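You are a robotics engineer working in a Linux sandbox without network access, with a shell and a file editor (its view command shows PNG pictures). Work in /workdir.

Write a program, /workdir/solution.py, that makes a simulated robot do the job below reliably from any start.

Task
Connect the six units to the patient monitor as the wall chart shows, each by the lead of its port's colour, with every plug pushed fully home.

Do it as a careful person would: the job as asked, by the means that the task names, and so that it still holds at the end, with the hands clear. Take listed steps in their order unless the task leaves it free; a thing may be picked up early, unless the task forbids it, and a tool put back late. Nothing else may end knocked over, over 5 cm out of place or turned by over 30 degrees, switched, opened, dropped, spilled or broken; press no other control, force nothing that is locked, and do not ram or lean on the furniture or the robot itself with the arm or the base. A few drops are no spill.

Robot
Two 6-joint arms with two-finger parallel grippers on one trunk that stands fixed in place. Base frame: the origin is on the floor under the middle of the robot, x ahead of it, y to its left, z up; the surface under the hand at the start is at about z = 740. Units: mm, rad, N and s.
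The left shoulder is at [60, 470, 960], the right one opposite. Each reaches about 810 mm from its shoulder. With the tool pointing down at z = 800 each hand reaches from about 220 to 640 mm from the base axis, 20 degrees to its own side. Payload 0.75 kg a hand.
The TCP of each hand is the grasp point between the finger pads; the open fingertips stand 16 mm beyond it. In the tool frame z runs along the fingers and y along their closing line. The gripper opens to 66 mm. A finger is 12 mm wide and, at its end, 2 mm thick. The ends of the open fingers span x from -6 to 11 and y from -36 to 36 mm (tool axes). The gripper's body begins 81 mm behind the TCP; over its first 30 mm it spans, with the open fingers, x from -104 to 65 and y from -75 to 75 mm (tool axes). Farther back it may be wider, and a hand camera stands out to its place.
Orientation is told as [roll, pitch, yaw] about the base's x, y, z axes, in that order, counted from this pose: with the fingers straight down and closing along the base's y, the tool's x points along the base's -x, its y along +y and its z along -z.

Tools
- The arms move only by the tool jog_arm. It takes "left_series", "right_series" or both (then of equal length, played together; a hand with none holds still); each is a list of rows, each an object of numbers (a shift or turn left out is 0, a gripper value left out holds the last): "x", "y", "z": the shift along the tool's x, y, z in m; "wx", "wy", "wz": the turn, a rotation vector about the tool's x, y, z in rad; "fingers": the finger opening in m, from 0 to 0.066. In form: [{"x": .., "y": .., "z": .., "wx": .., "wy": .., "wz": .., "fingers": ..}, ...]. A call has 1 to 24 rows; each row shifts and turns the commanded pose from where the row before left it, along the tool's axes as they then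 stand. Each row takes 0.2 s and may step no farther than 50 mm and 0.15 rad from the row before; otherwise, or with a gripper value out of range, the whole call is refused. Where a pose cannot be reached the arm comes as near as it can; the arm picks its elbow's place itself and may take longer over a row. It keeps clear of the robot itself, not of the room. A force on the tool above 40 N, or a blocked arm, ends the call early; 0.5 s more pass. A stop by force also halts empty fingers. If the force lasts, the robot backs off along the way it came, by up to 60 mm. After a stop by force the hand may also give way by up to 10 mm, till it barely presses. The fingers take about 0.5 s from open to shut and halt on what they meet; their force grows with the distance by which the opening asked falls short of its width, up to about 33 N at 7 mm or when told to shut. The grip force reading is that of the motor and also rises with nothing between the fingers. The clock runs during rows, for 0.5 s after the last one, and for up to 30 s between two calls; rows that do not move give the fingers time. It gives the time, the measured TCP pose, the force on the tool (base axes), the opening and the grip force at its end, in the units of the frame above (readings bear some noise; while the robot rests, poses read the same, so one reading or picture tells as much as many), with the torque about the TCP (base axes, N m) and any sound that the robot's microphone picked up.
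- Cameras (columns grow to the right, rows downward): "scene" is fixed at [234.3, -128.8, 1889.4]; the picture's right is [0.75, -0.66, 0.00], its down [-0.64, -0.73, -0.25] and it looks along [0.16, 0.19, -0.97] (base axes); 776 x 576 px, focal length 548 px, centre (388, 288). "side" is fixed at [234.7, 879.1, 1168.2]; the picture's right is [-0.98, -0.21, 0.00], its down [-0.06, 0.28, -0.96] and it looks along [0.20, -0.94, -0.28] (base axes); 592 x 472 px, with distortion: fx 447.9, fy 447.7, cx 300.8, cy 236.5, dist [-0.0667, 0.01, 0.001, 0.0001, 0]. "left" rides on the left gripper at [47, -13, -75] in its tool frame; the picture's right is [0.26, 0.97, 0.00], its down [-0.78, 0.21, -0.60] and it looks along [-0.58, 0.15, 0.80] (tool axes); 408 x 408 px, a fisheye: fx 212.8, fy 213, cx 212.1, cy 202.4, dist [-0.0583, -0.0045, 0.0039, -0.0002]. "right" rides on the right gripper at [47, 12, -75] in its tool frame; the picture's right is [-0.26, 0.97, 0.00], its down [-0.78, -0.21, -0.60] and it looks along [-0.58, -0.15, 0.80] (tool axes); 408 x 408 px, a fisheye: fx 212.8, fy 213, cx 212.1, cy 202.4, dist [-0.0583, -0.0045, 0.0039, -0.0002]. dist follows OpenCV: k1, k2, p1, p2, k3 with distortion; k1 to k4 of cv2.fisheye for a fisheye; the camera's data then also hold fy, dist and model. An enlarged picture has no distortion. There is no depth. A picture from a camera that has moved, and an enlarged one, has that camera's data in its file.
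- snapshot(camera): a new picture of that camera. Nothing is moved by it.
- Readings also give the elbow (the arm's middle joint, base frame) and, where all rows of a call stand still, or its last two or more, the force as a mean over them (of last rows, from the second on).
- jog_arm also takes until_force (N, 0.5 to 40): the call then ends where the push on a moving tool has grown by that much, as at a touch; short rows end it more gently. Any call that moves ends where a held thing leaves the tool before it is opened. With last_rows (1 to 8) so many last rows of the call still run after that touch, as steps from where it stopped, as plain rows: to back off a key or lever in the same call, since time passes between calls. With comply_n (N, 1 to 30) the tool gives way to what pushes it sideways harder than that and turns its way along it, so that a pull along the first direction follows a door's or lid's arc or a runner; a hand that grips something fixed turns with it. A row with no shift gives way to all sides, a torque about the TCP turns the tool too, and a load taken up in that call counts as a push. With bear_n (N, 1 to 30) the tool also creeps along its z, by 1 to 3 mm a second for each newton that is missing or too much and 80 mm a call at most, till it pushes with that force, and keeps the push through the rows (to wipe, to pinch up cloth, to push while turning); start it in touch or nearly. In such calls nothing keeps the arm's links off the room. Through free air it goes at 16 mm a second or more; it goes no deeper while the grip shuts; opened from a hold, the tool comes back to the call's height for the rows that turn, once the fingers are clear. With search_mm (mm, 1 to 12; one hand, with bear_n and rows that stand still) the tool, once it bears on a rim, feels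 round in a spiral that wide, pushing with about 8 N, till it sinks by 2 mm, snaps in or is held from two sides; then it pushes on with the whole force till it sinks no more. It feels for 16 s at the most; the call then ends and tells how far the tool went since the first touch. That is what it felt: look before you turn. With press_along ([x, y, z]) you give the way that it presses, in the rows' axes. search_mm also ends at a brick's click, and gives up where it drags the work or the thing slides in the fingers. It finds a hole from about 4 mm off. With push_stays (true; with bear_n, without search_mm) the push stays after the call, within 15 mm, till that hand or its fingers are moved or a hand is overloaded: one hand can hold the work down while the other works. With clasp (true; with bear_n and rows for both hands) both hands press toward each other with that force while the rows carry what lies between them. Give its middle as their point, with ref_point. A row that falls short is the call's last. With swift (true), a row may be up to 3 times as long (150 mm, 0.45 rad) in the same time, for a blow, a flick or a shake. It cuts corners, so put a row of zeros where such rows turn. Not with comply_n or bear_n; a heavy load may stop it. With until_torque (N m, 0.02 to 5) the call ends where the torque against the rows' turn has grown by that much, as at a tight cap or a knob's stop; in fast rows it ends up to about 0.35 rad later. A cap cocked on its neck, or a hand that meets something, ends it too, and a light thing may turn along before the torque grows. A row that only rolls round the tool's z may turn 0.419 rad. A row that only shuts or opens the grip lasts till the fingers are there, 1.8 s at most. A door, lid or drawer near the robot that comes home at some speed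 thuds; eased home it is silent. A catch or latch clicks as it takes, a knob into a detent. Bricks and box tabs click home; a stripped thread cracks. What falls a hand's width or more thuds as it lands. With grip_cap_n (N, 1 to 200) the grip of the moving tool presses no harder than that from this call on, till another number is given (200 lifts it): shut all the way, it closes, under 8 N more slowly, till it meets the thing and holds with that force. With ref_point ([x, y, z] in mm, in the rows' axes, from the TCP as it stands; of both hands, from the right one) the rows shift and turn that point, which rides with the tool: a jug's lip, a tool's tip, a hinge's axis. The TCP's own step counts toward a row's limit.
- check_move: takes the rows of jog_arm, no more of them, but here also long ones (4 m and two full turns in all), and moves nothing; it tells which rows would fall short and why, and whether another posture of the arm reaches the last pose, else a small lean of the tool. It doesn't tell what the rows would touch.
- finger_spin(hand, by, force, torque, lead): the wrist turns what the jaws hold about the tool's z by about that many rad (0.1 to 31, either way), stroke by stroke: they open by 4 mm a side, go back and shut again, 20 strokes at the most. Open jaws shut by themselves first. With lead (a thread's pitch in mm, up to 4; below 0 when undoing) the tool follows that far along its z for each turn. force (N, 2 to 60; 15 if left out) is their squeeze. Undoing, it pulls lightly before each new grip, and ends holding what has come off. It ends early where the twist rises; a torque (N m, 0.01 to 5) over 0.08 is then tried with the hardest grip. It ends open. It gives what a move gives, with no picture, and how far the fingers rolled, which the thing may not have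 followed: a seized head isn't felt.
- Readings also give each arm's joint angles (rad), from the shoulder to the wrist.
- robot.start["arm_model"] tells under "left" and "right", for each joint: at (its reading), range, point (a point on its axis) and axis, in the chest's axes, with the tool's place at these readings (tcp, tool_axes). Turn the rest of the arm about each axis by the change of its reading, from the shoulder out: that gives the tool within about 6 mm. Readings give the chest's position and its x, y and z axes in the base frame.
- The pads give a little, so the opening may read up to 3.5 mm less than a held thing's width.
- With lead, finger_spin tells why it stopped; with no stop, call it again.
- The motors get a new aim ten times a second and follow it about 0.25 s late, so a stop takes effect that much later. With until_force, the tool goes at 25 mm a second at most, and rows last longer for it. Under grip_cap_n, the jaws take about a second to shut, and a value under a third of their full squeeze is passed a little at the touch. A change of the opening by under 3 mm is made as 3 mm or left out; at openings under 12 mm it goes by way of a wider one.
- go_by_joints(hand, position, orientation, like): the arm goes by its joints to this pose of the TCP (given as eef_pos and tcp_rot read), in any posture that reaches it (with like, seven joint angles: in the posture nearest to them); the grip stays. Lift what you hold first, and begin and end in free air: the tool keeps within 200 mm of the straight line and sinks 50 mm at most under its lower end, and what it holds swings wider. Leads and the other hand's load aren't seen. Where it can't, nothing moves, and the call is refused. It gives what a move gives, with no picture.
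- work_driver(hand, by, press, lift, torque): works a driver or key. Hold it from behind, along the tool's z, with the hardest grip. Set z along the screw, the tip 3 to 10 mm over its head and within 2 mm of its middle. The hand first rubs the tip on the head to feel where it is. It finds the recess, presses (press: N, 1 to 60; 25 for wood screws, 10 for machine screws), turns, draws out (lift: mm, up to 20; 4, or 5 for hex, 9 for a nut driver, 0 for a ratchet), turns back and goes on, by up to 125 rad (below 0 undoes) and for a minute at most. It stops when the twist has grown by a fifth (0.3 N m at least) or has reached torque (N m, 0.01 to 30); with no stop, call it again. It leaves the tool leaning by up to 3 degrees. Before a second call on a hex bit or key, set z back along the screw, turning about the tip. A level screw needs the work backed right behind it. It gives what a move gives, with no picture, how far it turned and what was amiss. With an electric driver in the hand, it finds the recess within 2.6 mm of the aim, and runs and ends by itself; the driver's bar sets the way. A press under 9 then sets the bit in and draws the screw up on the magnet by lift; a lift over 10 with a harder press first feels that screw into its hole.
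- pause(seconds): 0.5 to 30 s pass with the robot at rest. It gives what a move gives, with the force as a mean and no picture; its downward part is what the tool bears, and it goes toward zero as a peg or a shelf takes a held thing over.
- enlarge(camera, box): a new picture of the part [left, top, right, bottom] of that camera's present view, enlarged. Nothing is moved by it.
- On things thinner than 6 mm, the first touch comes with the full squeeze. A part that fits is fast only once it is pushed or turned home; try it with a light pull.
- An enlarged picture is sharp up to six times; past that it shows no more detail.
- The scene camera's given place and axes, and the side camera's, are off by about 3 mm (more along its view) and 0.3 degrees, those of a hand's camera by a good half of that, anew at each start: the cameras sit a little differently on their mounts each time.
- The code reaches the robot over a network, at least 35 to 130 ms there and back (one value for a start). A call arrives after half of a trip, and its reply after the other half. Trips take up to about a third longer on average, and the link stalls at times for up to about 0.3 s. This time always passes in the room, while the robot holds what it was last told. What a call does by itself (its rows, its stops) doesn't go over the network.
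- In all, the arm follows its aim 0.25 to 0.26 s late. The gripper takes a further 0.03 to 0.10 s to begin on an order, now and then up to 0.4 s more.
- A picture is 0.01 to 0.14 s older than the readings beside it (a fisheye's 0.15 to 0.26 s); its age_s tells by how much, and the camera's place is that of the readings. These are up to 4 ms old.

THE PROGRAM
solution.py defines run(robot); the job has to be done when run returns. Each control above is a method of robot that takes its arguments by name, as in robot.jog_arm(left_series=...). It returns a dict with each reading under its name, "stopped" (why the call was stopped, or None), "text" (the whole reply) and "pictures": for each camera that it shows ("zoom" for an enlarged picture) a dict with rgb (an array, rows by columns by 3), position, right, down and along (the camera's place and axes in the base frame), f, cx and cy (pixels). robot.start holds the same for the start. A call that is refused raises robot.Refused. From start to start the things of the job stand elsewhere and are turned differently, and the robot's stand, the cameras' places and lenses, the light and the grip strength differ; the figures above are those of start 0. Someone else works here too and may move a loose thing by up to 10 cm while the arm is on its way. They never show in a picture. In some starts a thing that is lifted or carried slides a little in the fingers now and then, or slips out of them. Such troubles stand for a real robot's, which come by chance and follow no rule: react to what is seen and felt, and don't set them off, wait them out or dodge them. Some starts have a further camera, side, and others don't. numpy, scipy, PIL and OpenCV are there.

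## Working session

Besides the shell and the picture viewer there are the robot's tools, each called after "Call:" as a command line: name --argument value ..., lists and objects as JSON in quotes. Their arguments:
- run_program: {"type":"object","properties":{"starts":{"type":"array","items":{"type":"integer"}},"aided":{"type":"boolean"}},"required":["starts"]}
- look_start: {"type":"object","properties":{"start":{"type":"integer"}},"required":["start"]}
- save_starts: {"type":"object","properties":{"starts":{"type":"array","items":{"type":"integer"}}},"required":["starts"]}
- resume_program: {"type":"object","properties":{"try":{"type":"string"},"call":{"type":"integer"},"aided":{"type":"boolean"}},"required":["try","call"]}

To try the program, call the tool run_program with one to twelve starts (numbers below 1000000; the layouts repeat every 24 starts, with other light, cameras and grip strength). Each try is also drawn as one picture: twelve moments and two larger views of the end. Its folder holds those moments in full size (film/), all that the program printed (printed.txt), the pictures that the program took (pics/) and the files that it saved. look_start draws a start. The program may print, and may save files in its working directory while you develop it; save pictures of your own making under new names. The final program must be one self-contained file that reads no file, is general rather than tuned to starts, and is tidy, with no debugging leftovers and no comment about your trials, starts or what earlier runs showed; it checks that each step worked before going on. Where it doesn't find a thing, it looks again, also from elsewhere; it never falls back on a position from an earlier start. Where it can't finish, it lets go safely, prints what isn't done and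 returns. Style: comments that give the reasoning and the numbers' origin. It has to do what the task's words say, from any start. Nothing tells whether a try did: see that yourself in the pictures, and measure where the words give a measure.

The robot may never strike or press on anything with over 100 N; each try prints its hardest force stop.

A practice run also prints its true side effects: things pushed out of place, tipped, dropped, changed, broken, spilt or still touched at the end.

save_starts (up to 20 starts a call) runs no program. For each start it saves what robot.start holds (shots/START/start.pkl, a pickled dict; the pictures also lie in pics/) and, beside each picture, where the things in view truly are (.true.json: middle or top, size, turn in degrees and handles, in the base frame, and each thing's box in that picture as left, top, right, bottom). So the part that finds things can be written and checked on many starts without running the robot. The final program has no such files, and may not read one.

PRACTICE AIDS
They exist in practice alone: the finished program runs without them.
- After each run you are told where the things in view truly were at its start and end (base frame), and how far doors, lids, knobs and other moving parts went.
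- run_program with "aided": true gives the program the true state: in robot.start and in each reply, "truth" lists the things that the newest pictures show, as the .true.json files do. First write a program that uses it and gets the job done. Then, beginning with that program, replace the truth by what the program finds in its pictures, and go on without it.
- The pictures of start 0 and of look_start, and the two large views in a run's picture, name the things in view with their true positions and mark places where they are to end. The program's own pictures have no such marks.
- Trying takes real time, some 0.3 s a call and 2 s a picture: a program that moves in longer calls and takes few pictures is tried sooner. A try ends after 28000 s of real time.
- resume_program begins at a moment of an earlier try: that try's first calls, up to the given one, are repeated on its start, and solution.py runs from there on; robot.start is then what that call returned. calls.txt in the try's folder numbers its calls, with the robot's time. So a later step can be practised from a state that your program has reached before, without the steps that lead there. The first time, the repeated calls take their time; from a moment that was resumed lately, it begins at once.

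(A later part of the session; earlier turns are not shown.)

```bash
cd /workdir && cat src/m6_ways.py
```

```text
from m5_scene import *

# ---------------------------------------------------------------- finding plugs, and ways to move them
RELEASE_OPENING = 28.  # clear of the neighbours on the monitor, 36 mm away
STANDOFF = 55.         # from this high over a plug the camera sees it clear of the fingers
LIFT = 18.             # clears other plugs; lifted higher, a short lead would draw its other plug in under the held one
OVER_CABLE = 5.        # fingertips this high pass over a lying cable
PAD = np.array([5., 0, 8])  # the middle of what the pads touch of a plug, in the tool frame
GAP = 25.              # between tip and device while the port is sighted
# The middle of a carry: mm away from the devices, mm up, and the share of the turn that is made by then.
DETOURS = (0, 0, .3), (0, 0, .5), (45, 5, .5), (45, 5, .9), (45, 5, .1), (0, 70, .5), (100, 30, .5)
# q: the posture over the plug; spot: where to set it down on the way, if at all; then: the grip that takes it on from
# there, unless it is let go.
Way = collections.namedtuple('Way', 'arm grip q spot then', defaults=(None, None))


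def fingertips(opening):
    return lattice((0, 10), (-opening / 2 - 2, opening / 2 + 2), [15.5])


def underside(plug):
    return plug[2, 3] - np.abs(plug[2, :3]) @ (BODY - 2) - 2


class Grip(collections.namedtuple('Grip', 'tilt flipped across clear')):
    """The hand leans back by tilt degrees, towards the cable or (flipped) the tip, and is rolled against the plug by
    across degrees. The fingertips stay clear mm over the table."""

    @property
    def width(self):
        return 2 * (np.abs(turn([np.radians(self.across), 0, 0])[1]) @ (BODY - 2) + 2)

    def leaning(self, plug):
        return rolled(plug, np.radians(self.across))

    def opening(self, plug):
        """With more than 6 mm to spare on each side, the fingers would gather up cables. A hand that leans aside opens
        less, as its lower finger meets the table, and one that has to stay over a cable slips in closely."""
        return self.width + (7 if self.clear >= OVER_CABLE else 12 if abs(self.leaning(plug)[2, 1]) < .12 else 9)

    def pose(self, plug, table):
        """The middle of the pads on the middle of the body, as far down on it as the table allows."""
        leaning, tips = self.leaning(plug), fingertips(self.opening(plug))
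        R = Rotation.from_euler('yz', [-self.tilt, 180 * self.flipped], degrees=True).as_matrix() @ DOWN
        tool = leaning @ frame(R, [-.8 - (R @ PAD)[0], 0, 1 - BODY[2] - (tips @ R.T)[:, 2].min()])
        lean = abs(leaning[2, 1])  # the lower finger rises as it shuts, and the upper one must not pass over the plug
        lowest = min(table, underside(plug)) + min(self.clear, max(1.5, 9 - 16 * lean)) - 4.5 * lean
        return shifted(tool, max(0, lowest - apply(tool, tips)[:, 2].min()) * leaning[:3, 2] / leaning[2, 2])


def acrosses(colour, plug):
    """How to roll the hand against a plug: square to it if the hand then leans by 30 degrees at most, else over its
    corners."""
    roll = np.degrees(roll_of(plug))
    square = [across for across in ((0, 90, -90) if colour in ROUND else [0]) if abs(roll + across) <= 30]
    if square and abs(roll + square[0]) < 12:
        return square
    return square + [np.clip(roll, -most, most) - roll for most in ([0] if colour in ROUND else (30, 15, 0))
                     if most < abs(roll)]


def plugging_grips(colour, plug, name):
    """The hand stands 104 mm out towards the tall monitor, so it must lean back by 43 degrees there; from 48 degrees
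    on its camera would touch the table. The units are low and allow a steeper hand."""
    return [Grip(tilt, False, across, 1) for across in acrosses(colour, plug)
            for tilt in ([45] if name == 'monitor' else (45, 35, 25))]


def shifting_grips(colour, plug):
    """Any grip will do for laying a plug elsewhere. Those that lean aside reach plugs close to the robot's stand."""
    first = acrosses(colour, plug)[0]
    leans = ([(tilt, across) for across in acrosses(colour, plug) for tilt in (20, 0, 45, -25)]
             + [(tilt, first + side * more) for more in (12, 20, 28) for side in (-1, 1) for tilt in (0, 30)])
    return [Grip(tilt, flipped, across, 4) for tilt, across in leans for flipped in (False, True)
            if abs(np.degrees(roll_of(plug)) + across) < 33]


def squared(held, most):
    """A held plug's frame, rolled towards the pads until it is at most so many rad off them."""
    pads = held[1, :3] * np.sign(np.cross(held[1, :3], -held[2, :3])[0])  # the way round that leaves the hand on top
    angle = np.arctan2(pads[2], pads[1])
    return rolled(held, angle - np.clip(angle, -most, most))


def for_port(colour, held):
    return squared(held, 0 if colour in ROUND else np.pi)


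def plug_points(colour):
    return np.array([[BODY[0] + TIP[colour], 0, 0], [BODY[0], 9, -7], [BODY[0], -9, -7], [-BODY[0] - RELIEF, 0, -3]])


class Leads(Bench):
    """What is known of the plugs, and the ways in which they can be moved."""

    def __init__(self, robot):
        super().__init__(robot)
        self.home = set()   # (colour, device) of the plugs that are in
        self.survey = None  # the latest whole picture of the table
        self.loose = {colour: [] for colour in COLOURS}  # each lead's loose plugs, as last seen

    def seats(self, colour=None):
        """Poses of the plugs that are in."""
        return [along(self.port(*key), -BODY[0]) for key in sorted(self.home) if colour in (None, key[0])]

    def obstacles(self, margin):
        return super().obstacles(margin) + [box(T, [-30, -9, -7], BODY, min(margin, 12)) for T in self.seats()]

    def floor(self):
        """The monitor's frame, at the height of a lying plug's middle."""
        return upright([*self.devices['monitor'][:2, 3], self.table + BODY[2]], yaw_of(self.devices['monitor']))

    def behind_seats(self, view, P):
        covered = np.zeros(P.shape[:-1], bool)
        for T in self.seats():
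            covered |= crosses_box(apply(inv(T), view.eye), apply(inv(T), P), [0, 0, 0], BODY + 2) < 1
        return covered

    def off_table(self, view, P):
        """Points that cannot show a loose plug: behind a device or a plug that is in, beyond the devices, past the
        table's ends, or under the robot's stand."""
        x, y, _ = np.moveaxis(apply(inv(self.floor()), P), -1, 0)
        return (self.hidden(view, P) | self.behind_seats(view, P) | (x > 40) | (np.abs(y) > 538)
                | (crosses_box(apply(STAND[0], view.eye), apply(STAND[0], P), [0, 0, 0], STAND[1]) < 1))

    def overlook(self, y):
        self.survey = self.face(apply(self.floor(), [-60, np.clip(y, -450, 450), 0]), [-180, -40, 300], [-120, 40, 360]).view()

    def spot_plugs(self, colour, fits):
        """Adds to fits the plugs that the survey hints at and an enlargement bears out, and takes the best of them
        for the lead's loose plugs. Gives how many of these are still missing or in doubt."""
        def sure():
            return [fit.pose for fit in fits if fit.share > .84]

        def new(T, others, gap):
            return len(others) < wanted and all(norm((T - other)[:2, 3]) > gap for other in others)

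        wanted = 2 - len(self.seats(colour))
        middle = apply(self.floor(), [-190, apply(inv(self.floor()), self.survey.eye)[1], 0])
        for hint in find_shapes(self.survey, PLUG_SHAPE, colour, middle, 300, self.off_table):
            if new(hint, sure(), 25):
                view = self.busy.view(hint[:3, 3], 75)
                for guess in find_shapes(view, PLUG_SHAPE, colour, hint[:3, 3], 105, self.off_table)[:3]:
                    if new(guess, sure(), 15):
                        fit = fit_loose(view, colour, guess, self.off_table)
                        note('  fit', colour, fit.hits, '%.2f' % fit.share, eul(fit.pose).round().astype(int).tolist())  # DEV
                        if fit.share > .55 and fit.hits > 55 and new(fit.pose, sure(), 15):
                            fits.append(fit)
        plugs = []
        for fit in sorted(fits, key=lambda fit: -fit.share):
            plugs += [fit.pose] * new(fit.pose, plugs, 15)
        self.loose[colour] = plugs or self.loose[colour]
        return wanted - len(sure())

    def locate(self, colour):
        """The lead's loose plugs; they are looked for where they were last seen, then all along the table."""
        floor, fits = self.floor(), []
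        expected = np.mean([(inv(floor) @ T)[1, 3] for T in self.loose[colour] or [self.devices[colour]]])
        for count, y in enumerate([expected] + sorted((-420, -250, -80, 80, 250, 420), key=lambda y: abs(y - expected))):
            self.overlook(y)
            if not self.spot_plugs(colour, fits) or count >= 2 and any(fit.share > .84 for fit in fits):
                break
        if not fits:
            raise Trouble(f'no loose {colour} plug was found')
        return self.loose[colour]

    def grasps(self, plug, grips, arms):
        """(way, the plug in the tool frame) wherever the open hand can go down on the plug."""
        plug = raised(plug, max(0, self.table - underside(plug)))
        for grip, arm in itertools.product(grips, arms):
            tool = grip.pose(plug, self.table)
            for q in arm.postures(tool):
                free = self.free(arm, 0, opening=grip.opening(plug))
                path = abs(q[4]) > .15 and free(q[None])[0] and arm.follow(q, [raised(tool, STANDOFF)])
                if path and free(np.array(path)).all():
                    yield Way(arm, grip, path[-1]), inv(tool) @ plug

    def overhang(self, colour, plug):
        """How far a loose lead's loop, 150 mm behind its plug, would hang over the table's front edge, which runs
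        280 mm or more before the monitor. From there it would pull the other plug down."""
        return max(0, -280 - apply(inv(self.floor()) @ plug, [-150, 0, 0])[0]) * (not self.seats(colour))

    def carry_path(self, arm, colour, q, held, goal, onward, leeway=0.):
        """Postures that take a held plug level and low to goal, from where it can go on to onward; or None.

        A lead's first plug, if it points towards the goal's side, goes along the table before it turns in, so that its
        cable is not drawn across the second plug. No detour takes that one farther from the first than the two ends of
        its way do.
        """
        ends = arm.postures(onward[-1] @ inv(held))
        room = self.free(arm, 0, opening=RELEASE_OPENING, leeway=leeway)
        if not ends or not room(np.array(ends)).any():
            return None
        start, floor = forward(arm.hand, q) @ held, self.floor()
        angle, points = wrap(yaw_of(goal) - yaw_of(start)), apply(held, plug_points(colour))
        angles = [angle, angle - 2 * np.pi * np.sign(angle)][:1 + int(abs(angle) > 2.6)]
        middle = (start + goal)[:3, 3] / 2
        vias = [(middle - away * floor[:3, 0] + [0, 0, up], share) for away, up, share in DETOURS]
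        (x, y, _), (_, y_goal, _) = apply(inv(floor), np.array([start, goal])[:, :3, 3])
        if not self.seats(colour) and (y_goal - y) * (start[:3, 0] @ floor[:3, 1]) > 40:
            vias[:0] = [(apply(floor, [min(x + nearer, -80), y_goal, LIFT + 5]), share)
                        for share in (.4, .15, .8) for nearer in (30, 0, 70)]
        vias = [upright(point, yaw_of(start) + share * angle) for angle in angles for point, share in vias
                if max(share, 1 - share) * abs(angle) < 3]
        for via in sorted(vias, key=lambda via: self.overhang(colour, via)):
            if any(norm(via[:3, 3] - T[:3, 3]) > max(180, *norm(np.array([start, goal])[:, :3, 3] - T[:3, 3])) + 10
                   for T in self.seats(colour)):
                continue
            path = arm.follow(q, [via @ inv(held), goal @ inv(held)])
            rest = path and arm.follow(path[-1], [T @ inv(held) for T in onward])
            if (rest and min(abs(q[4]) for q in rest) > (.12 if leeway else .2) and room(np.array(rest)).all()
                    and self.free(arm, 15, [q, path[-1]], 2 * BODY[1], points, leeway)(np.array(path)).all()):
                return path

    def approaches(self, arm, held, colour, name):
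        """For carry_path: the plug's pose for the look at a port, and its poses from there until it is in. For the
        look it is held so high that the camera sees the plate below it, and a little aside, as its cable is.
        With a round tip, the hand may lean towards its shoulder, and so reach 100 mm farther across."""
        held = for_port(colour, held)
        reach, eye = BODY[0] + TIP[colour], apply(inv(held), arm.mount[:3, 3])
        rise = PLATE[1] / 2 + 5 + BODY[2] + (eye[2] + BODY[2]) * (BODY[0] + reach + GAP) / max(40, -eye[0] - BODY[0])
        for roll in np.radians((0, 15, 30, 45) if colour in ROUND else [0]):
            port = rolled(self.port(colour, name), -arm.side * roll)
            yield (held, along(port, -reach - GAP, -6 * np.sign(eye[1]), min(rise, 95)),
                   [along(port, -reach - GAP), along(port, -BODY[0])])

    def landing(self, held, spot):
        """For carry_path: the poses that set a plug down on a spot, with plug and fingertips just off the table."""
        carried = squared(held, .4)
        tool = spot @ inv(carried)
        lowest = min(underside(tool @ held), apply(tool, fingertips(RELEASE_OPENING))[:, 2].min())
        spot = raised(spot, self.table + 1.5 - lowest)
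        return carried, raised(spot, LIFT), [spot]

    def ways_in(self, colour, plug, name, arms, leans=2):
        """(cost, way) for the ways that take a plug to a port in one go."""
        for way, held in self.grasps(plug, plugging_grips(colour, plug, name), arms):
            for lean, approach in zip(range(leans), self.approaches(way.arm, held, colour, name)):
                path = self.carry_path(way.arm, colour, way.q, *approach)
                if path:
                    # Short ways are best, a square grip, and a well bent wrist at both ends, where it must be exact.
                    yield (np.abs(np.diff([way.q] + path, axis=0)).sum() + 15 * max(0, .45 - abs(way.q[4]))
                           + 25 * max(0, .45 - abs(path[-1][4])) - .05 * way.grip.tilt + 2 * (way.q[4] < 0) + 3 * lean
                           + 5 * acrosses(colour, plug).index(way.grip.across)), way
                    break

    def spots(self, colour, plug, name):
        """Places on the open table for a plug, bare and near ones first; with each, how the plug would spring back.

        A lead turns its plug by 0.3 degrees for each mm that the plug is moved aside, or back along the U.
        """
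        floor, port = self.floor(), self.port(colour, name)[:3, 3]
        x, y, _ = np.clip(apply(inv(floor), plug[:3, 3]), [-230, -450, 0], [-40, 450, 0])
        heading = yaw_of(inv(floor) @ plug)
        spots = [floor @ upright([x + dx, y + dy, 0], heading + yaw)
                 for dx, dy, yaw in lattice(np.r_[-120:121:30], np.r_[-540:541:30], np.radians(np.r_[-180:180:20]))
                 if -231 < x + dx < -39 and abs(y + dy) < 451 and abs(wrap(heading + yaw)) < 2]
        for seat in self.seats(colour):  # the lead is known to span its two ports, and to reach to where it is
            span = max(190, norm(seat[:3, 3] - port), norm((seat - plug)[:3, 3]) + 5)
            spots = [T for T in spots if norm((T - seat)[:3, 3]) < span]
        moves = np.array([(T - plug)[:3, 3] * [1, 1, 0] for T in spots])
        ahead, aside, _ = (moves @ level(plug)[:3, :3]).T
        natural = .005 * (aside + np.minimum(ahead, 0) * np.sign(heading) * (not self.seats(colour)))
        strains = wrap(np.array([yaw_of(T) for T in spots]) - yaw_of(plug) - natural)
        zones = np.array([apply(T, lattice(np.r_[-25:36:3], np.r_[-21:22:3], [-3])) for T in spots])
        vacated = (np.abs(apply(inv(along(level(plug), -15)), zones)) < [35, 14, 99]).all(-1)
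        costs = (2500 * (self.survey.clutter(zones, colour) * ~vacated).mean(1) + .6 * norm(moves) + 70 * np.abs(strains)
                 + .3 * norm(plug[:3, 3] + moves - port) + [4 * self.overhang(colour, T) for T in spots])
        for twin in self.loose[colour]:
            beside = (twin - plug)[:3, 3] * [1, 1, 0]
            if norm(beside) > 15:  # neither onto the other plug, nor across its strand
                costs += 10 * np.maximum(0, 42 - norm(moves - beside))
                costs += 2 * np.maximum(0, moves @ unit(beside)) * (norm(beside) < 90)
        return [(spots[i], -unit(moves[i]) * min(norm(moves[i]) / 5, 40), -.3 * strains[i]) for i in np.argsort(costs)]

    def holds(self, plug, grips, arms):
        """(way, the plug in the tool frame, the posture with the plug just lifted) for each arm's best grips."""
        grasps = [grasp for arm in arms for grasp in itertools.islice(self.grasps(plug, grips, [arm]), 8)]
        return [(way, held, nearest(way.arm.hand, raised(forward(way.arm.hand, way.q), LIFT - STANDOFF), way.q))
                for way, held in sorted(grasps, key=lambda grasp: grips.index(grasp[0].grip))]

    def way_round(self, colour, plug, name, spring, holds=None):
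        """A way by a better spot, for a plug that cannot go into its port as it lies or is held; or None.

        Let go, a plug springs back, and swings by up to 25 degrees more: the spot has to allow for spring times that.
        With spring 0, it stays in the fingers while the hand pivots on it.
        """
        square = inv(Grip(45, False, 0, 1).pose(self.floor(), self.table)) @ self.floor()
        takers = [arm for arm in self.arms if any(arm.postures(onward[-1] @ inv(held)) for held, _, onward
                                                  in itertools.islice(self.approaches(arm, square, colour, name), 2))]
        holds = holds or self.holds(plug, [grip for grip in shifting_grips(colour, plug) if spring or not grip.flipped],
                                    self.arms if spring else takers)
        for spot, back, unwind in self.spots(colour, plug, name) if holds else ():
            rests = [shifted(spot, spring * back) @ upright([0, 0, 0], spring * unwind + side * (.06 + .38 * spring))
                     for side in (-1, 1)]
            arms = [arm for arm in takers if all(any(self.ways_in(colour, T, name, [arm])) for T in rests)]
            onward = sorted(self.ways_in(colour, spot, name, arms), key=lambda option: option[0])
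            for way, held, lifted in holds if onward else ():
                path = self.carry_path(way.arm, colour, lifted, *self.landing(held, spot))
                if path and spring:
                    return way._replace(spot=spot)
                for _, then in onward if path else ():
                    pivot = then.arm is way.arm and way.arm.follow(
                        path[-1], [then.grip.pose(spot, self.table), forward(way.arm.hand, then.q)])
                    if (pivot and norm(pivot[-1] - then.q) < .1 and min(abs(q[4]) for q in pivot) > .15
                            and self.free(way.arm, 0, opening=RELEASE_OPENING)(np.array(pivot)).all()):
                        return way._replace(spot=spot, then=then.grip)
        return None

    def way(self, colour, plug, name):
        """The way that disturbs the lead least: straight in, else with a new grip on the way, else with the hand
        leaning far over, else by letting the plug go where a hand can take it better."""
        def way_in(leans):
            return min(self.ways_in(colour, plug, name, self.arms, leans), key=lambda option: option[0], default=[None])[-1]
        return (way_in(2) or self.way_round(colour, plug, name, 0) or way_in(4) or self.way_round(colour, plug, name, 1)
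                or self.way_round(colour, plug, name, .3))

    def prop(self, colour):
        """Where a long lead's loop runs into a device, and so must lie on top of it; or None."""
        points = np.reshape([apply(T, lattice(np.r_[-40:-161:-10], [0], [0])) for T in self.loose[colour]], (-1, 3))
        for name in self.colours:
            x, y, _ = apply(inv(self.devices[name]), points).T
            inside = (x > 10) & (x < DEPTH) & (np.abs(y) < HALF_WIDTH + 10)
            if inside.any() and colour not in SHORT:
                return points[inside].mean(0)

    def way_off(self, colour, prop):
        """(plug, way) that draws a loop off its prop: the plug nearer the robot goes farther from it."""
        for gain, plug in itertools.product((100, 60), sorted(self.loose[colour], key=lambda T: T[0, 3])):
            holds = self.holds(plug, shifting_grips(colour, plug), self.arms)
            for spot, _, _ in self.spots(colour, plug, 'monitor'):
                move = (spot - plug)[:3, 3]
                if move @ unit(plug[:3, 3] - prop) > gain and move[0] < -15 and norm(move) < 170:
                    for way, held, lifted in holds:
                        if self.carry_path(way.arm, colour, lifted, *self.landing(held, spot)):
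                            return plug, way._replace(spot=spot)
        raise Trouble(f'the {colour} lead cannot be drawn off the unit that it lies on')

    def strands(self, colour, point):
        """Poses along the stretches of a lead's cable that lie on bare table within some 250 mm of a point."""
        floor, strands = raised(self.floor(), 2.5 - BODY[2]), []
        y = np.clip(apply(inv(floor), point)[1], -330, 330)
        for dy in (0, -170, 170):
            self.overlook(y + dy)
            for middle in apply(floor, lattice((-90, -250), [y + dy], [0])):
                view = self.busy.view(middle, 90)
                strands += [raised(T, BODY[2] - 2.5) for T in find_shapes(view, CABLE_SHAPE, colour, middle, 105, self.off_table)
                            if view.clutter(apply(T, lattice(np.r_[-12:13:3], np.r_[-15:-5:2, 7:16:2], [0]))).mean() < .2]
        self.overlook(y)
        return strands

    def way_by_cable(self, colour, plug, strands):
        """(strand, way) to draw a plug onto the open table by its cable; a cable can pull it, but hardly push it."""
        floor, seats = self.floor(), self.seats(colour)
        moves = lattice(np.r_[-120:241:20], np.r_[-160:161:20], [0]) @ floor[:3, :3].T
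        x, y, _ = apply(inv(floor), plug[:3, 3] + moves).T
        zones = moves[:, None] + apply(level(plug), lattice(np.r_[-36:37:4], np.r_[-36:37:4], [-3]))
        costs = (1500 * self.survey.clutter(zones, colour).mean(1) + .3 * norm(moves) + 9 * np.maximum(0, 60 - norm(moves))
                 + 3 * np.maximum(0, np.abs(x + 135) - 35) + 3 * np.maximum(0, np.abs(y) - 400)
                 + self.rng.uniform(0, 60, len(moves)))
        for strand in sorted(strands, key=lambda T: norm((T - along(plug, -55))[:2, 3]))[:25]:
            holds = self.holds(strand, [grip._replace(clear=1.5) for grip in shifting_grips(colour, strand)], self.arms)
            pushes = np.maximum(0, moves @ unit((plug - strand)[:3, 3]))
            for move in moves[np.argsort(costs + 2 * pushes)[:40 * bool(holds)]]:
                spot = shifted(strand, move)
                if all(norm((spot - T)[:3, 3]) < max(120, norm((strand - T)[:3, 3]) + 5) for T in seats):
                    for way, held, lifted in holds:
                        if self.carry_path(way.arm, colour, lifted, *self.landing(held, spot)):
                            return strand, way._replace(spot=spot)
        raise Trouble(f'the {colour} lead cannot be taken by its cable')
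```

```bash
cd /workdir && sed -n 1,260p src/m7_job.py
```

```text
from m6_ways import *

# ---------------------------------------------------------------- the job
USUAL_ORDER = 'orange', 'yellow', 'blue', 'red', 'black', 'green'  # the short leads end up inside the arcs of the long ones
AIMS = ((0, 0), (0, 0), (0, 1.5), (0, -1.5))  # mm off the port's middle, try by try
# A tip that has found its hole slides in by 4 mm before its catch resists; the green one by 8, a jack by 12.
FOUND = {'yellow': 6., 'red': 2., 'blue': 2., 'green': 4., 'black': 2., 'orange': 6.}


class Askew(Trouble):
    """The plug sits in the fingers so that it cannot go on."""


def fuse(T, cov, fit):
    """The belief (T, cov) after a fit that started from it."""
    info, pull = fit.evidence()
    cov = np.linalg.inv(np.linalg.inv(cov) + info)
    return nudge(T, cov @ (pull + info @ offset(T, fit.pose))), cov


def close(A, B, shift, angle):
    d = offset(A, B)
    return norm(d[:3]) < shift and norm(d[3:]) < angle


def between_pads(held):
    """The pads centre a plug and turn it along themselves."""
    axis = held[:3, 0]
    return frame(turn(np.cross(axis, unit(axis * [1, 0, 1]))) @ held[:3, :3], held[:3, 3] * [1, 0, 1])


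def crowded(view, plug):
    """Whether something lies where the fingertips shut on a plug: things have sharp edges, shadows have not."""
    P = apply(level(plug), lattice(np.r_[-9:8], np.r_[-21:-11, 12:22], [-4]).reshape(17, 2, 10, 3))
    light = np.log(view.sample(view.project(P), cv2.blur(view.rgb, (3, 3))) + 15)
    steps = np.hypot(light[2:, :, 1:-1] - light[:-2, :, 1:-1], light[1:-1, :, 2:] - light[1:-1, :, :-2]).max(-1)
    steps *= crosses_box(apply(inv(plug), view.eye), apply(inv(plug), P[1:-1, :, 1:-1]), [0, 0, 0], BODY + 2) > 1
    note('beside', np.sort(steps.ravel())[-10].round(2))  # DEV
    return (steps > .5).sum() >= 10


class Job(Leads):
    def __init__(self, robot):
        super().__init__(robot)
        self.task = None    # (colour, device) of the plug in hand
        self.target = None  # the pose of the plug that is being gone for
        self.proud = set()  # plugs that are in, but stand off their plates

    def insist(self, step, *arguments):
        return any(self.attempt(step, *arguments) for _ in range(3))

    def prepare(self):
        """Whether both arms could be calibrated on the monitor; the units are then looked for."""
        for arm in self.arms:
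            self.insist(arm.command, PARK)
        if not all(self.insist(self.calibrate, arm) for arm in self.arms):
            return False
        for side in (-1, 1, -1, 1):
            self.attempt(self.find_units, side)
        self.colours = [colour for colour in COLOURS if colour in self.devices]
        save(self)  # DEV
        return True

    def back_up_devices(self):
        """Of the units on one side, those that stand farthest out go first, as they are in the way of the others."""
        for _ in range(2):
            if self.attempt(self.back_up_monitor):
                break
            self.attempt(self.find_device, 'blue', 'monitor')
        for colour in sorted(self.colours, key=lambda colour: (self.devices[colour][1, 3] * self.busy.side < 0,
                                                               -self.slack(colour))):
            note('slack', colour, '%.0f' % self.slack(colour))  # DEV
            if self.slack(colour) > 8:
                self.attempt(self.back_up, colour)

    def find_leads(self):
        fits = {colour: [] for colour in COLOURS}
        for y in self.busy.side * np.array([360, 120, -120, -360]):
            self.overlook(y)
            for colour in COLOURS:
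                self.spot_plugs(colour, fits[colour])

    def draw_off(self, colour):
        """A loop that lies on top of a unit hangs across its port, where the unit's plug would pinch it."""
        prop = self.prop(colour)
        if prop is not None:
            save(self)  # DEV
            self.locate(colour)
            plug, way = self.way_off(colour, prop)
            note('ROUND', colour, 'off', eul(plug).round(), way.arm.hand, np.round(way.grip), eul(way.spot)[[0, 1, 5]].round())  # DEV
            self.task = colour, 'monitor'
            self.grasp(colour, self.hover(colour, plug, way), way)
            self.deliver(*self.task, way)

    def sort_leads(self):
        """Puts the leads in the order that disturbs the others least: a lead drags the plugs that lie in its loop, and
        its cable comes to hang over those that lie between it and its ports."""
        def within(points, other):
            hull = cv2.convexHull(np.float32(points)[:, :2].copy())
            return sum(ramp(cv2.pointPolygonTest(hull, T[:2, 3].tolist(), True), -25, 0) for T in self.loose[other])

        harm = {}
        for colour, other in itertools.permutations(self.colours, 2):
            length = 150 if colour in SHORT else 250  # of the lead, laid double
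            loop = [apply(T, [x, 0, 0]) for T in self.loose[colour] for x in (0, -length)]
            span = [apply(self.port(colour, name), [x, 0, 0]) for name in (colour, 'monitor') for x in (0, -130)]
            harm[colour, other] = within(loop + span, other) + (within(loop, other) if loop else 0)
        note('harm', {a[:3] + '>' + b[:3]: round(float(h), 1) for (a, b), h in harm.items() if h})  # DEV
        self.colours = min(itertools.permutations(sorted(self.colours, key=USUAL_ORDER.index)),
                           key=lambda order: round(sum(harm[pair] for pair in itertools.combinations(order, 2)), 1))
        note('ORDER', self.colours)  # DEV

    def hover(self, colour, plug, way):
        """Goes over a plug and gives its pose as seen from there; a look from straight above cannot tell its roll."""
        self.travel(way.arm, way.q, opening=way.grip.opening(plug))
        fit = fit_loose(way.arm.view(plug[:3, 3], 40), colour, plug, self.behind_seats)
        note('standoff', fit.hits, '%.2f' % fit.share, eul(inv(plug) @ fit.pose).round(1), eul(fit.pose).round())  # DEV
        if fit.share < .5 or fit.hits < 45:
            raise Trouble(f'the {colour} plug is no longer where it was')
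        return fit

    def grasp(self, colour, fit, way):
        arm, grip = way.arm, way.grip
        plug, cov = fuse(fit.pose, spread(3, 3, 2, .1, .1, .1), fit)
        if crowded(fit.view, plug):
            grip = grip._replace(clear=OVER_CABLE)
        arm.glide(shifted(grip.pose(plug, self.table), 14 * grip.leaning(plug)[:3, 2]), rest=2, fingers=grip.opening(plug))
        fit = Fit(arm.view(plug[:3, 3], 26), plug, cov + spread(.7, .7, .7, .015, .015, .015), plug_model(colour))
        note('near', fit.hits, '%.2f' % fit.share, eul(inv(plug) @ fit.pose).round(1), eul(fit.pose).round(1))  # DEV
        self.shut_on(arm, colour, fit.pose if fit.share > .5 else plug, grip)
        self.loose[colour] = [T for T in self.loose[colour] if norm((T - plug)[:3, 3]) > 15]

    def reach_down(self, arm, tool):
        for _ in range(2):
            arm.creep(tool)
            if close(arm.pose, tool, 1.3, .03):
                return
            if arm.pose[2, 3] > tool[2, 3] + 6:
                raise Trouble('something lies under the fingers')

    def shut_on(self, arm, colour, plug, grip):
        """The pads give by 1 to 1.4 mm; less means that a cable is pinched too, and the plug is taken higher up. A body
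        that is taken over its corners may roll onto its faces."""
        self.reach_down(arm, grip.pose(plug, self.table))
        held = between_pads(inv(arm.pose) @ plug)
        arm.grip(0)
        note('shut', arm.opening, 'of %.1f' % grip.width, grip.clear)  # DEV
        if arm.opening > grip.width - .85 and grip.clear < OVER_CABLE:
            arm.grip(grip.width + 5)
            return self.shut_on(arm, colour, plug, grip._replace(clear=OVER_CABLE))
        if not (11.5 if grip.across else 15.5) < arm.opening < grip.width:
            raise Trouble(f'the fingers shut on {arm.opening:.0f} mm, not on the {colour} plug alone')
        arm.held = held

    def inspect(self, arm, colour):
        """Sees how the plug now sits in the fingers; gives whether that is much as it was."""
        view, before = arm.view(apply(arm.pose, arm.held[:3, 3]), 28), arm.held
        rolls = [0] if close(before, squared(before, 0), 1, .06) else np.radians([0, -12, 12, -24, 24, -36, 36])
        fit = max((fit_held(view, colour, rolled(before, roll)) for roll in rolls), key=lambda fit: fit.share)
        note('in hand', fit.hits, '%.2f' % fit.share, eul(inv(arm.held) @ inv(view.tool) @ fit.pose).round(1), arm.opening)  # DEV
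        if arm.opening < 11 or fit.share < .6:
            raise Trouble(f'the {colour} plug is not seen in the fingers')
        arm.held = inv(view.tool) @ fit.pose
        return close(before, arm.held, 3, .05)

    def carry(self, arm, colour, options):
        """Takes the first of the options for carry_path that is free, and gives the last pose of it. The plug never
        sits quite as planned, so the way may come 3 mm closer to things than the plan did."""
        for option, leeway in itertools.product(options, (0, 3)):
            path = self.carry_path(arm, colour, arm.q, *option, leeway)
            if path:
                arm.swing(path, stride=30, rest=3)
                return option[2][-1]
        raise Askew(f'no free way for the {colour} plug')

    def let_go(self, arm):
        arm.relax()
        arm.grip(max(RELEASE_OPENING, min(arm.opening + 6, 40)))
        arm.held = None
        ways_out = [raised(along(arm.pose, 0, 0, -back), up) for back, up in ((25, 25), (45, 0), (0, 40))]
        free = self.free(arm, 0, [arm.q])
        arm.glide(max(ways_out, key=lambda T: bool(path := arm.follow(arm.q, [T])) and free(np.array(path)).all()), rest=2)

    def set_down(self, colour, way):
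        """Sets a held plug on the way's spot. There it is let go, or the hand pivots on it: in a grip of 3 N it cannot
        spring away, yet the table keeps it level."""
        arm = way.arm
        held, goal, onward = self.landing(arm.held, way.spot)
        arm.glide(self.carry(arm, colour, [(held, goal, onward)]) @ inv(held), rest=2)
        if not way.then:
            self.loose[colour].append(way.spot)
            return self.let_go(arm)
        plug = upright([*(arm.pose @ held)[:2, 3], self.table + BODY[2]], yaw_of(arm.pose @ held))
        tool = way.then.pose(plug, self.table)
        tool = shifted(tool, plug[:3, 0] * (apply(arm.pose - tool, PAD) @ plug[:3, 0]))
        arm.grip(0, 3)
        arm.glide(raised(tool, 3))
        self.reach_down(arm, tool)
        arm.held = between_pads(inv(arm.pose) @ plug)
        note('pivoted', arm.opening, arm.reply[arm.hand + '_gripper_force'], eul(inv(tool) @ arm.pose).round(1))  # DEV
        arm.grip(0)

    def tug(self, colour):
        """Draws a plug that cannot be found or grasped onto the open table by its cable. One that is not seen at all
        is taken to lie beyond the stretch of cable that is farthest from the other end."""
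        ends = self.seats(colour) + self.loose[colour] or [self.port(colour, colour)]
        plug = self.target
        strands = self.strands(colour, (ends[-1] if plug is None else plug)[:3, 3])
        if plug is None and strands:
            last = max(strands, key=lambda T: norm((T - ends[0])[:3, 3]) - T[0, 3])
            plug = shifted(last, 50 * unit((last - ends[0])[:3, 3] * [1, 1, 0]))
        strand, way = self.way_by_cable(colour, self.floor() if plug is None else plug, strands)
        note('TUG', colour, eul(plug).round(), eul(strand).round(), way.arm.hand, np.round(way.grip), eul(way.spot).round())  # DEV
        arm, move = way.arm, (way.spot - strand)[:3, 3]
        self.travel(arm, way.q, opening=22)
        for height in (20, 8):
            middle = raised(strand, 2.5 - BODY[2])[:3, 3]
            seen = [apply(inv(strand), T[:3, 3]) for T in find_shapes(arm.view(middle, 35), CABLE_SHAPE, colour, middle, 40, self.hidden)
                    if abs(T[:3, 0] @ strand[:3, 0]) > .8]
            if seen:
                strand = along(strand, 0, min(seen, key=norm)[1])
            elif height == 20:
                raise Trouble(f'the {colour} cable is no longer where it was')
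            arm.glide(raised(way.grip.pose(strand, self.table), height), rest=2)
        self.reach_down(arm, raised(way.grip.pose(strand, self.table), -1.5))
        arm.grip(0)
        note('cable', arm.opening)  # DEV
        held, goal, onward = self.landing(inv(arm.pose) @ strand, shifted(strand, move))
        arm.glide(raised(arm.pose, LIFT))
        arm.glide(raised(self.carry(arm, colour, [(held, goal, onward)]) @ inv(held), 6), rest=2)
        self.let_go(arm)

    def sight_port(self, arm, colour, name):
        def covered(view, P):
            T = inv(view.tool @ arm.held)
            return self.behind_seats(view, P) | (crosses_box(apply(T, view.eye), apply(T, P), [0, 0, 0], BODY + 1) < 1)
        for side, up in ((0, 0), (18, 10), (0, 25), (-36, 0)):  # plug, finger or cable may hide the plate
            if side or up:
                arm.glide(raised(along(arm.pose, 0, arm.side * side), up), rest=3)
            view = arm.view(self.port(colour, name)[:3, 3], 60 if name == 'monitor' else 40)
            if self.sight(view, colour, name, 30, covered):
                return
        raise Trouble(f'the {colour} port of the {label(name)} was not seen')

    def press(self, push, colour, name):
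        """Pushes a plug in, harder whenever it stalls, until it snaps or the hand is about to touch the monitor.
        Gives whether its tip found the hole."""
        # A unit that stands askew bears on the rail by one corner; a push towards that corner does not turn it.
        skew = wrap(yaw_of(push.line) - yaw_of(self.devices['monitor']))
        slant = -HALF_WIDTH / DEPTH * np.sign(skew) * ramp(abs(skew), .02, .06)
        note('skew %.1f' % np.degrees(skew))  # DEV
        arm, force, length = push.arm, 2, 4
        monitor = [box(self.devices['monitor'], *MONITOR, 0)]
        while force < 36 and push.tip[0] < 100 and clearance(arm, arm.q, monitor, arm.opening)[0] > .5:
            try:  # the lead for the next step presses too, and the robot stops at a reading of 40 N
                made = push.step(length if norm(arm.force) < 28 else .5, force, slant)
            except Trouble:
                break
            if arm.snapped or norm(arm.force) > 37:
                break
```

```bash
cd /workdir && sed -n 260,481p src/m7_job.py; cat exp/log.py exp/common.py exp/e11.py; cat nt.sh
```

```text
                break
            if made < 1.2 and force > 2 and push.tip[0] < FOUND[colour] + (force > 15):
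                return False
            force, length = (force + (5 if force < 15 else 3), 1.5) if made < 1.5 else (force, 4 if force < 12 else 1.5)
        return True

    def leave(self, push, colour, name):
        """Lets go of a plug in its port; a tip that went deeper than it is long has slid the device."""
        self.devices[name] = along(self.devices[name], max(0, push.tip[0] - TIP[colour] - 1.5))
        self.home.add((colour, name))
        (self.proud.discard if push.arm.snapped else self.proud.add)((colour, name))
        self.let_go(push.arm)

    def plug_in(self, arm, colour, name):
        for aim in AIMS:
            for _ in range(3):
                seat = self.carry(arm, colour, self.approaches(arm, arm.held, colour, name))
                if self.inspect(arm, colour):
                    break
            else:
                raise Askew(f'the {colour} plug keeps slipping')
            self.sight_port(arm, colour, name)
            save(self)  # DEV
            nose = along(for_port(colour, arm.held), BODY[0] + TIP[colour])
            push = Push(arm, nose, rolled(along(self.port(colour, name), 0, *aim), roll_of(seat)))
            push.line_up((GAP, 19, 14, 10, 6, 2))
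            entered = self.press(push, colour, name)
            note('HOME' if arm.snapped else 'STUCK' if entered else 'MISSED', colour, name, push.tip.round(1), 'roll %.0f' % np.degrees(roll_of(seat)))  # DEV
            if entered:  # pulling back now would drag the device along
                self.leave(push, colour, name)
                return arm.snapped or self.check(colour, name)
            arm.view(apply(arm.pose, arm.held[:3, 3]), 40)  # DEV
            push.withdraw(GAP)
        raise Trouble(f'the {colour} plug did not go into the {label(name)}')

    def check(self, colour, name):
        """Looks whether a plug sits against its plate. One that has not snapped in, or stands off in two looks, is
        pushed again; one whose colour is missing in two looks is no longer counted."""
        key, gone, off, pushes = (colour, name), 0, 0, 0
        for look in range(7):
            view = self.find_device(colour, name, self.behind_seats, (0, 60, -60)[look % 3])
            seat = along(self.port(colour, name), -BODY[0])
            fit = fit_seated(view, colour, seat)
            gap = -offset(seat, fit.pose)[0]
            body = view.cover(apply(fit.pose, lattice((-12, -9, -6, -3), (-5, 0, 5), [0])), colour, .75).mean()
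            note('CHECK', colour, name, fit.hits, '%.2f' % fit.share, eul(inv(seat) @ fit.pose).round(1), '%.2f' % body)  # DEV
            if fit.share < .55:
                gone += body < .3
                if gone == 2:
                    return self.home.discard(key)
            elif gap < 1.4 and (pushes or key not in self.proud):
                return self.proud.discard(key)
            elif pushes == 2:
                return
            elif (off := off + 1) > 1 or key in self.proud:
                self.proud.add(key)
                self.push_again(colour, name, fit)
                off, pushes = 0, pushes + 1

    def push_again(self, colour, name, fit):
        """The arm on the port's own side pushes straightest."""
        self.task = colour, name
        grips = [Grip(tilt, False, across, OVER_CABLE) for across in ((0, 90, -90) if colour in ROUND else [0])
                 for tilt in (45, 52) if abs(np.degrees(roll_of(fit.pose)) + across) < 50]
        ways = [way for arm in sorted(self.arms, key=lambda arm: -arm.side * fit.pose[1, 3])
                for way, _ in self.grasps(fit.pose, grips, [arm])]
        if not ways:
            raise Trouble(f'the {colour} plug in the {label(name)} cannot be reached')
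        arm, grip = ways[0].arm, ways[0].grip
        self.travel(arm, ways[0].q, opening=grip.opening(fit.pose))
        plug = Fit(arm.view(fit.pose[:3, 3], 35), fit.pose, spread(1.5, 1.5, 1.5, .05, .01, .01), plug_model(colour, True)).pose
        arm.glide(shifted(grip.pose(plug, self.table), 12 * grip.leaning(plug)[:3, 2]), rest=2)
        self.shut_on(arm, colour, plug, grip)
        nose = along(arm.held, BODY[0] + TIP[colour])
        tip = arm.pose @ nose
        push = Push(arm, nose, along(tip, -offset(self.port(colour, name), tip)[0]))
        self.press(push, colour, name)
        note('AGAIN', 'home' if arm.snapped else 'stuck')  # DEV
        self.leave(push, colour, name)

    def pairs(self, colour, plugs):
        """(plug, device) in the order to be tried. A lead lies as a U and ends as one, so the left plug belongs in
        the left port. The farther port comes first: the other plug then trails on the side of its own port, and the two
        strands never cross."""
        monitor_is_left = self.devices['monitor'][1, 3] > self.devices[colour][1, 3]
        outward = np.mean([offset(self.port(colour, 'monitor'), T)[1] for T in plugs]) * (-1 if monitor_is_left else 1)
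        names, order = [name for name in ('monitor', colour) if (colour, name) not in self.home], 1 if outward > 30 else -1
        if len(plugs) < 2:
            return [(plugs[0], name) for name in names][::order]
        a, b = plugs
        lies_as_u = norm((a - b)[:3, 3]) < 100 and a[:3, 0] @ b[:3, 0] > 0
        a_is_left = np.cross((a + b)[:3, 0], (a - b)[:3, 3])[2] > 0 if lies_as_u else a[1, 3] > b[1, 3]
        return list(zip(plugs if a_is_left == monitor_is_left else plugs[::-1], names))[::order]

    def way_down(self, arm, colour, name, spring):
        return self.way_round(colour, arm.pose @ arm.held, name, spring, [(Way(arm, None, None), arm.held, arm.q)])

    def deliver(self, colour, name, way):
        """Takes a plug that has just been grasped along its way. One that the cable twists in the fingers is set down
        and gripped anew."""
        arm = way.arm
        height = 45 if self.seats(colour) or colour not in SHORT else LIFT
        arm.glide(raised(arm.pose, height if way.spot is None else LIFT))
        for _ in range(3):
            try:
                if way.spot is not None:
                    self.set_down(colour, way)
                    if not way.then:
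                        return
                    arm.glide(raised(arm.pose, height))
                return self.plug_in(arm, colour, name)
            except Askew:
                slid = apply(inv(arm.held), PAD)[0] > 4  # pivoting mends only its pitch
                way = self.way_down(arm, colour, name, .5 * slid)
                note('ASKEW', way and eul(way.spot).round())  # DEV
                if not way:
                    break
        raise Trouble(f'the {colour} plug sits askew in the fingers')

    def connect(self, colour):
        """Takes one of a lead's plugs to its port; or, where it cannot go there as it lies, to a better spot."""
        self.target = None
        if (colour, colour) not in self.home:
            self.find_device(colour, colour)
            if self.slack(colour) > 8:
                self.back_up(colour)
        pairs = self.pairs(colour, self.locate(colour))
        for plug, name in pairs:
            self.task = colour, name
            for _ in range(3):
                self.target, way = plug, self.way(colour, plug, name)
                if not way:
                    break
                note('WAY' if way.spot is None else 'ROUND', colour, name, eul(plug).round(), way.arm.hand, np.round(way.grip), '' if way.spot is None else eul(way.spot)[[0, 1, 5]].round(), 'pivot' * bool(way.then))  # DEV
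                fit = self.hover(colour, plug, way)
                if close(plug, fit.pose, 10, .17):
                    self.grasp(colour, fit, way)
                    return self.deliver(colour, name, way)
                plug = fit.pose
        self.target = pairs[0][0]
        raise Trouble(f'the {colour} plug lies out of reach')

    def recover(self):
        """Frees the hand after trouble: a plug that is still held is laid on the open table."""
        arm = self.busy or self.arms[0]
        arm.relax()
        if arm.held is not None and arm.opening > 11:
            colour, name = self.task
            tip = apply(inv(self.port(colour, name)) @ arm.pose @ arm.held, [BODY[0] + TIP[colour], 0, 0])
            if tip[0] > FOUND[colour] + 2 and norm(tip[1:]) < 8:
                self.home.add(self.task)
                self.proud.add(self.task)
                self.let_go(arm)
                return self.check(colour, name)
            arm.grip(0)
            way = self.way_down(arm, colour, name, .5) or next((
                Way(arm, None, None, spot) for spot, _, _ in self.spots(colour, arm.pose @ arm.held, name)
                if self.carry_path(arm, colour, arm.q, *self.landing(arm.held, spot), 3)), None)
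            if way:
                return self.set_down(colour, way)
        if arm.pose[2, 3] < self.table + 60 or arm.opening < 20:
            self.let_go(arm)

    def attempt(self, step, *arguments):
        """Whether a step went through; if not, the hand is freed."""
        try:
            step(*arguments)
            return True
        except Trouble as trouble:
            trouble_seen(self, trouble)  # DEV
        for _ in range(3):
            try:
                self.recover()
                break
            except Trouble as further:
                note('FURTHER', further)  # DEV
        return False

    def connect_lead(self, colour):
        """Two troubles in a row mean that the plug lies badly, so it is then drawn elsewhere by its cable."""
        troubles = 0
        for _ in range(9):
            if len(self.seats(colour)) == 2:
                return
            save(self)  # DEV
            troubles = 0 if self.attempt(self.connect, colour) else troubles + 1
            if troubles >= 2 and len(self.seats(colour)) < 2:
                save(self)  # DEV
                self.attempt(self.tug, colour)

    def connect_all(self):
        """A lead may catch on one that is in already, so at the end every plug is looked at once more."""
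        for _ in range(3):
            for colour in self.colours:
                self.connect_lead(colour)
            save(self)  # DEV
            for key in sorted(self.home, key=lambda key: -self.busy.side * self.port(*key)[1, 3]):
                self.attempt(self.check, *key)
            if len(self.home - self.proud) == 2 * len(self.colours):
                return

    def finish(self):
        for arm in sorted(self.arms, key=lambda arm: arm is not self.busy):
            if arm.held is not None:
                self.attempt(self.let_go, arm)
            self.insist(self.travel, arm, PARK)
        for colour in COLOURS:
            for name in ('monitor', colour):
                if (colour, name) not in self.home - self.proud:
                    print(f'Not done: the {colour} lead is not home in the {label(name)}.')


def run(robot):
    job = Job(robot)
    if job.prepare():
        job.insist(job.find_leads)
        for colour in job.colours:
            job.insist(job.draw_off, colour)
        job.back_up_devices()
        job.sort_leads()
        job.connect_all()
    job.finish()
import pickle,time,traceback,os,io
np.set_printoptions(precision=2,suppress=True,linewidth=200)
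class Log:
    def __init__(s,robot): s.robot=robot;s.log=[('start',{},robot.start)];s.start=robot.start;s.Refused=robot.Refused;s.t=0
    def __getattr__(s,n):
        if n.startswith('__'): raise AttributeError(n)
        def f(**k):
            t=time.time();r=getattr(s.robot,n)(**k);s.t+=time.time()-t;s.log.append((n,k,r));return r
        return f
    def save(s):
        for _,_,r in s.log:
            for p in r.get('pictures',{}).values(): p['rgb']=None
        pickle.dump(s.log,open('log.pkl','wb'))
ROBOT=None
def run(robot):
    global ROBOT
    ROBOT=robot=Log(robot);t=time.time()
    try: main(robot)
    finally:
        robot.save();print('calls',len(robot.log)-1,'real %.0f s, in calls %.0f s'%(time.time()-t,robot.t))
def eul(T): return np.r_[T[:3,3],np.degrees(Rotation.from_matrix(T[:3,:3]).as_euler('xyz'))]
def fromeul(e): return frame(Rotation.from_euler('xyz',np.radians(e[3:])).as_matrix(),e[:3])
BASE=0
def N(): return len(ROBOT.log)-1+BASE
def note(*a):
    with open('notes.txt','a') as f: print(N(),*a,file=f)

def save(B):
    for a in B.arms: a.robot=None
    class P(pickle.Pickler):
        def persistent_id(s,o): return 'BASE' if isinstance(o,np.ndarray) and o.dtype==np.float32 and o.size>100000 and o is not getattr(getattr(B,'survey',0),'rgb',0) else o.__name__ if isinstance(o,type) and globals().get(o.__name__) is o and o.__module__==Arm.__module__ else None
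    P(open('state_%d.pkl'%N(),'wb')).dump(B);note('saved')
    r=[r for _,_,r in ROBOT.log if 'left_eef_pos' in r][-1];pickle.dump((r['time'],np.add(r['left_eef_pos'],r['right_eef_pos'])),open('state_%d.key'%N(),'wb'))
    for a in B.arms: a.robot=ROBOT
def restore(run,n):
    global BASE
    class U(pickle.Unpickler):
        def persistent_load(s,p): return globals().get(p,Trouble)
    B=U(open('/workdir/runs/%s/state_%d.pkl'%(run,n),'rb')).load();BASE=n
    for a in B.arms: a.robot=ROBOT
    return B
def extra(r): return [l for l in r['text'].split('\n') if l and not l.startswith(('left_','right_','time','chest','left joints allow','right joints allow','stops so far'))]
class Abort(Exception): pass
LIMIT=[8]
def trouble_seen(B,t):
    note('TROUBLE',t);print(N(),t);LIMIT[0]-=1
    if LIMIT[0]<=0:
        B.busy.view();raise Abort
def prepare(robot):
    B=Job(robot)
    for a in B.arms: a.command(PARK)
    for a in B.arms:
        B.calibrate(a);B.park(a)
    for a in B.arms:
        B.use(a);B.find_units(a)
    save(B);return B
def say(A,P,col,tag):
    note(tag,eul(inv(P)@along(A.pose@A.held,14+TIP[col])).round(1),'F',(P[:3,:3].T@A.force).round(0),A.opening,*extra(A.reply))
def raw(A,rows,**k):
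    A.read(ROBOT.jog_arm(**{A.hand+'_series':rows},**k));A.aim=A.readings.copy()
def watch(P,start=0,cam='side'):
    c=pickle.load(open('/workdir/shots/%d/start.pkl'%start,'rb'))['pictures'][cam]
    X=apply(inv(camera_pose(c)),apply(P,[-10,0,0]));u,v=X[:2]/X[2]*c['f']+[c['cx'],c['cy']]
    ROBOT.enlarge(camera=cam,box=[int(u-49),int(v-39),int(u+49),int(v+39)])
def upto(B,col,name):
    plugs=sorted(B.locate(col),key=lambda T:T[0,3])
    for plug in plugs[::-1 if name=='monitor' else 1]:
        way=B.way_in(col,plug,name)
        if way: break
    A=way[0];B.pick(col,plug,*way);B.inspect(A,col);B.carry(A,col,*B.approach(A,A.held,col,name));B.inspect(A,col);B.sight_port(A,col,name);save(B);return A
def again(robot):
    """the saved state that belongs to the moment this run resumes at"""
    import glob
    best=None
    for f in sorted(glob.glob('/workdir/runs/*/state_*.key')):
        k=pickle.load(open(f,'rb'))
        d=abs(k[0]-robot.start['time'])+np.abs(np.array(k[1])-robot.start['left_eef_pos']-np.array(robot.start['right_eef_pos'])).sum()
        if best is None or d<=best[0]: best=d,f
    f=best[1];print('restored',f[14:],'%.1f'%best[0]);return restore(f.split('/')[-2],int(f.split('_')[-1][:-4]))
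def main(robot):
    fresh=robot.start['time']<1
    B=Job(robot) if fresh else again(robot)
    B.proud=getattr(B,'proud',set());B.colours=getattr(B,'sequence',None) or B.colours
    try:
        if fresh: B.prepare()
        if B.survey is None: B.insist(B.find_leads);B.todo=True
        if getattr(B,'todo',0):
            for c in B.colours: B.insist(B.draw_off,c)
            B.back_up_devices();B.sort_leads();B.todo=False
        B.connect_all()
        for y in (300,0,-300)[::int(B.busy.side)]: B.overlook(y)
        B.finish()
    except Abort: pass
    finally: print('home',len(B.home),B.proud)
#!/bin/bash
# nt.sh RUN from to [extra grep -v pattern]
awk -v a=$2 -v b=${3:-99999} '$1>=a && $1<=b' runs/$1/notes.txt | grep -v "  gap \|saved\|skew\|grip off${4:+\\|$4}" | sed 's/\[ */[/g; s/ *\]/]/g; s/\. / /g; s/\.\]/]/g; s/  */ /g' | cut -c1-170
```

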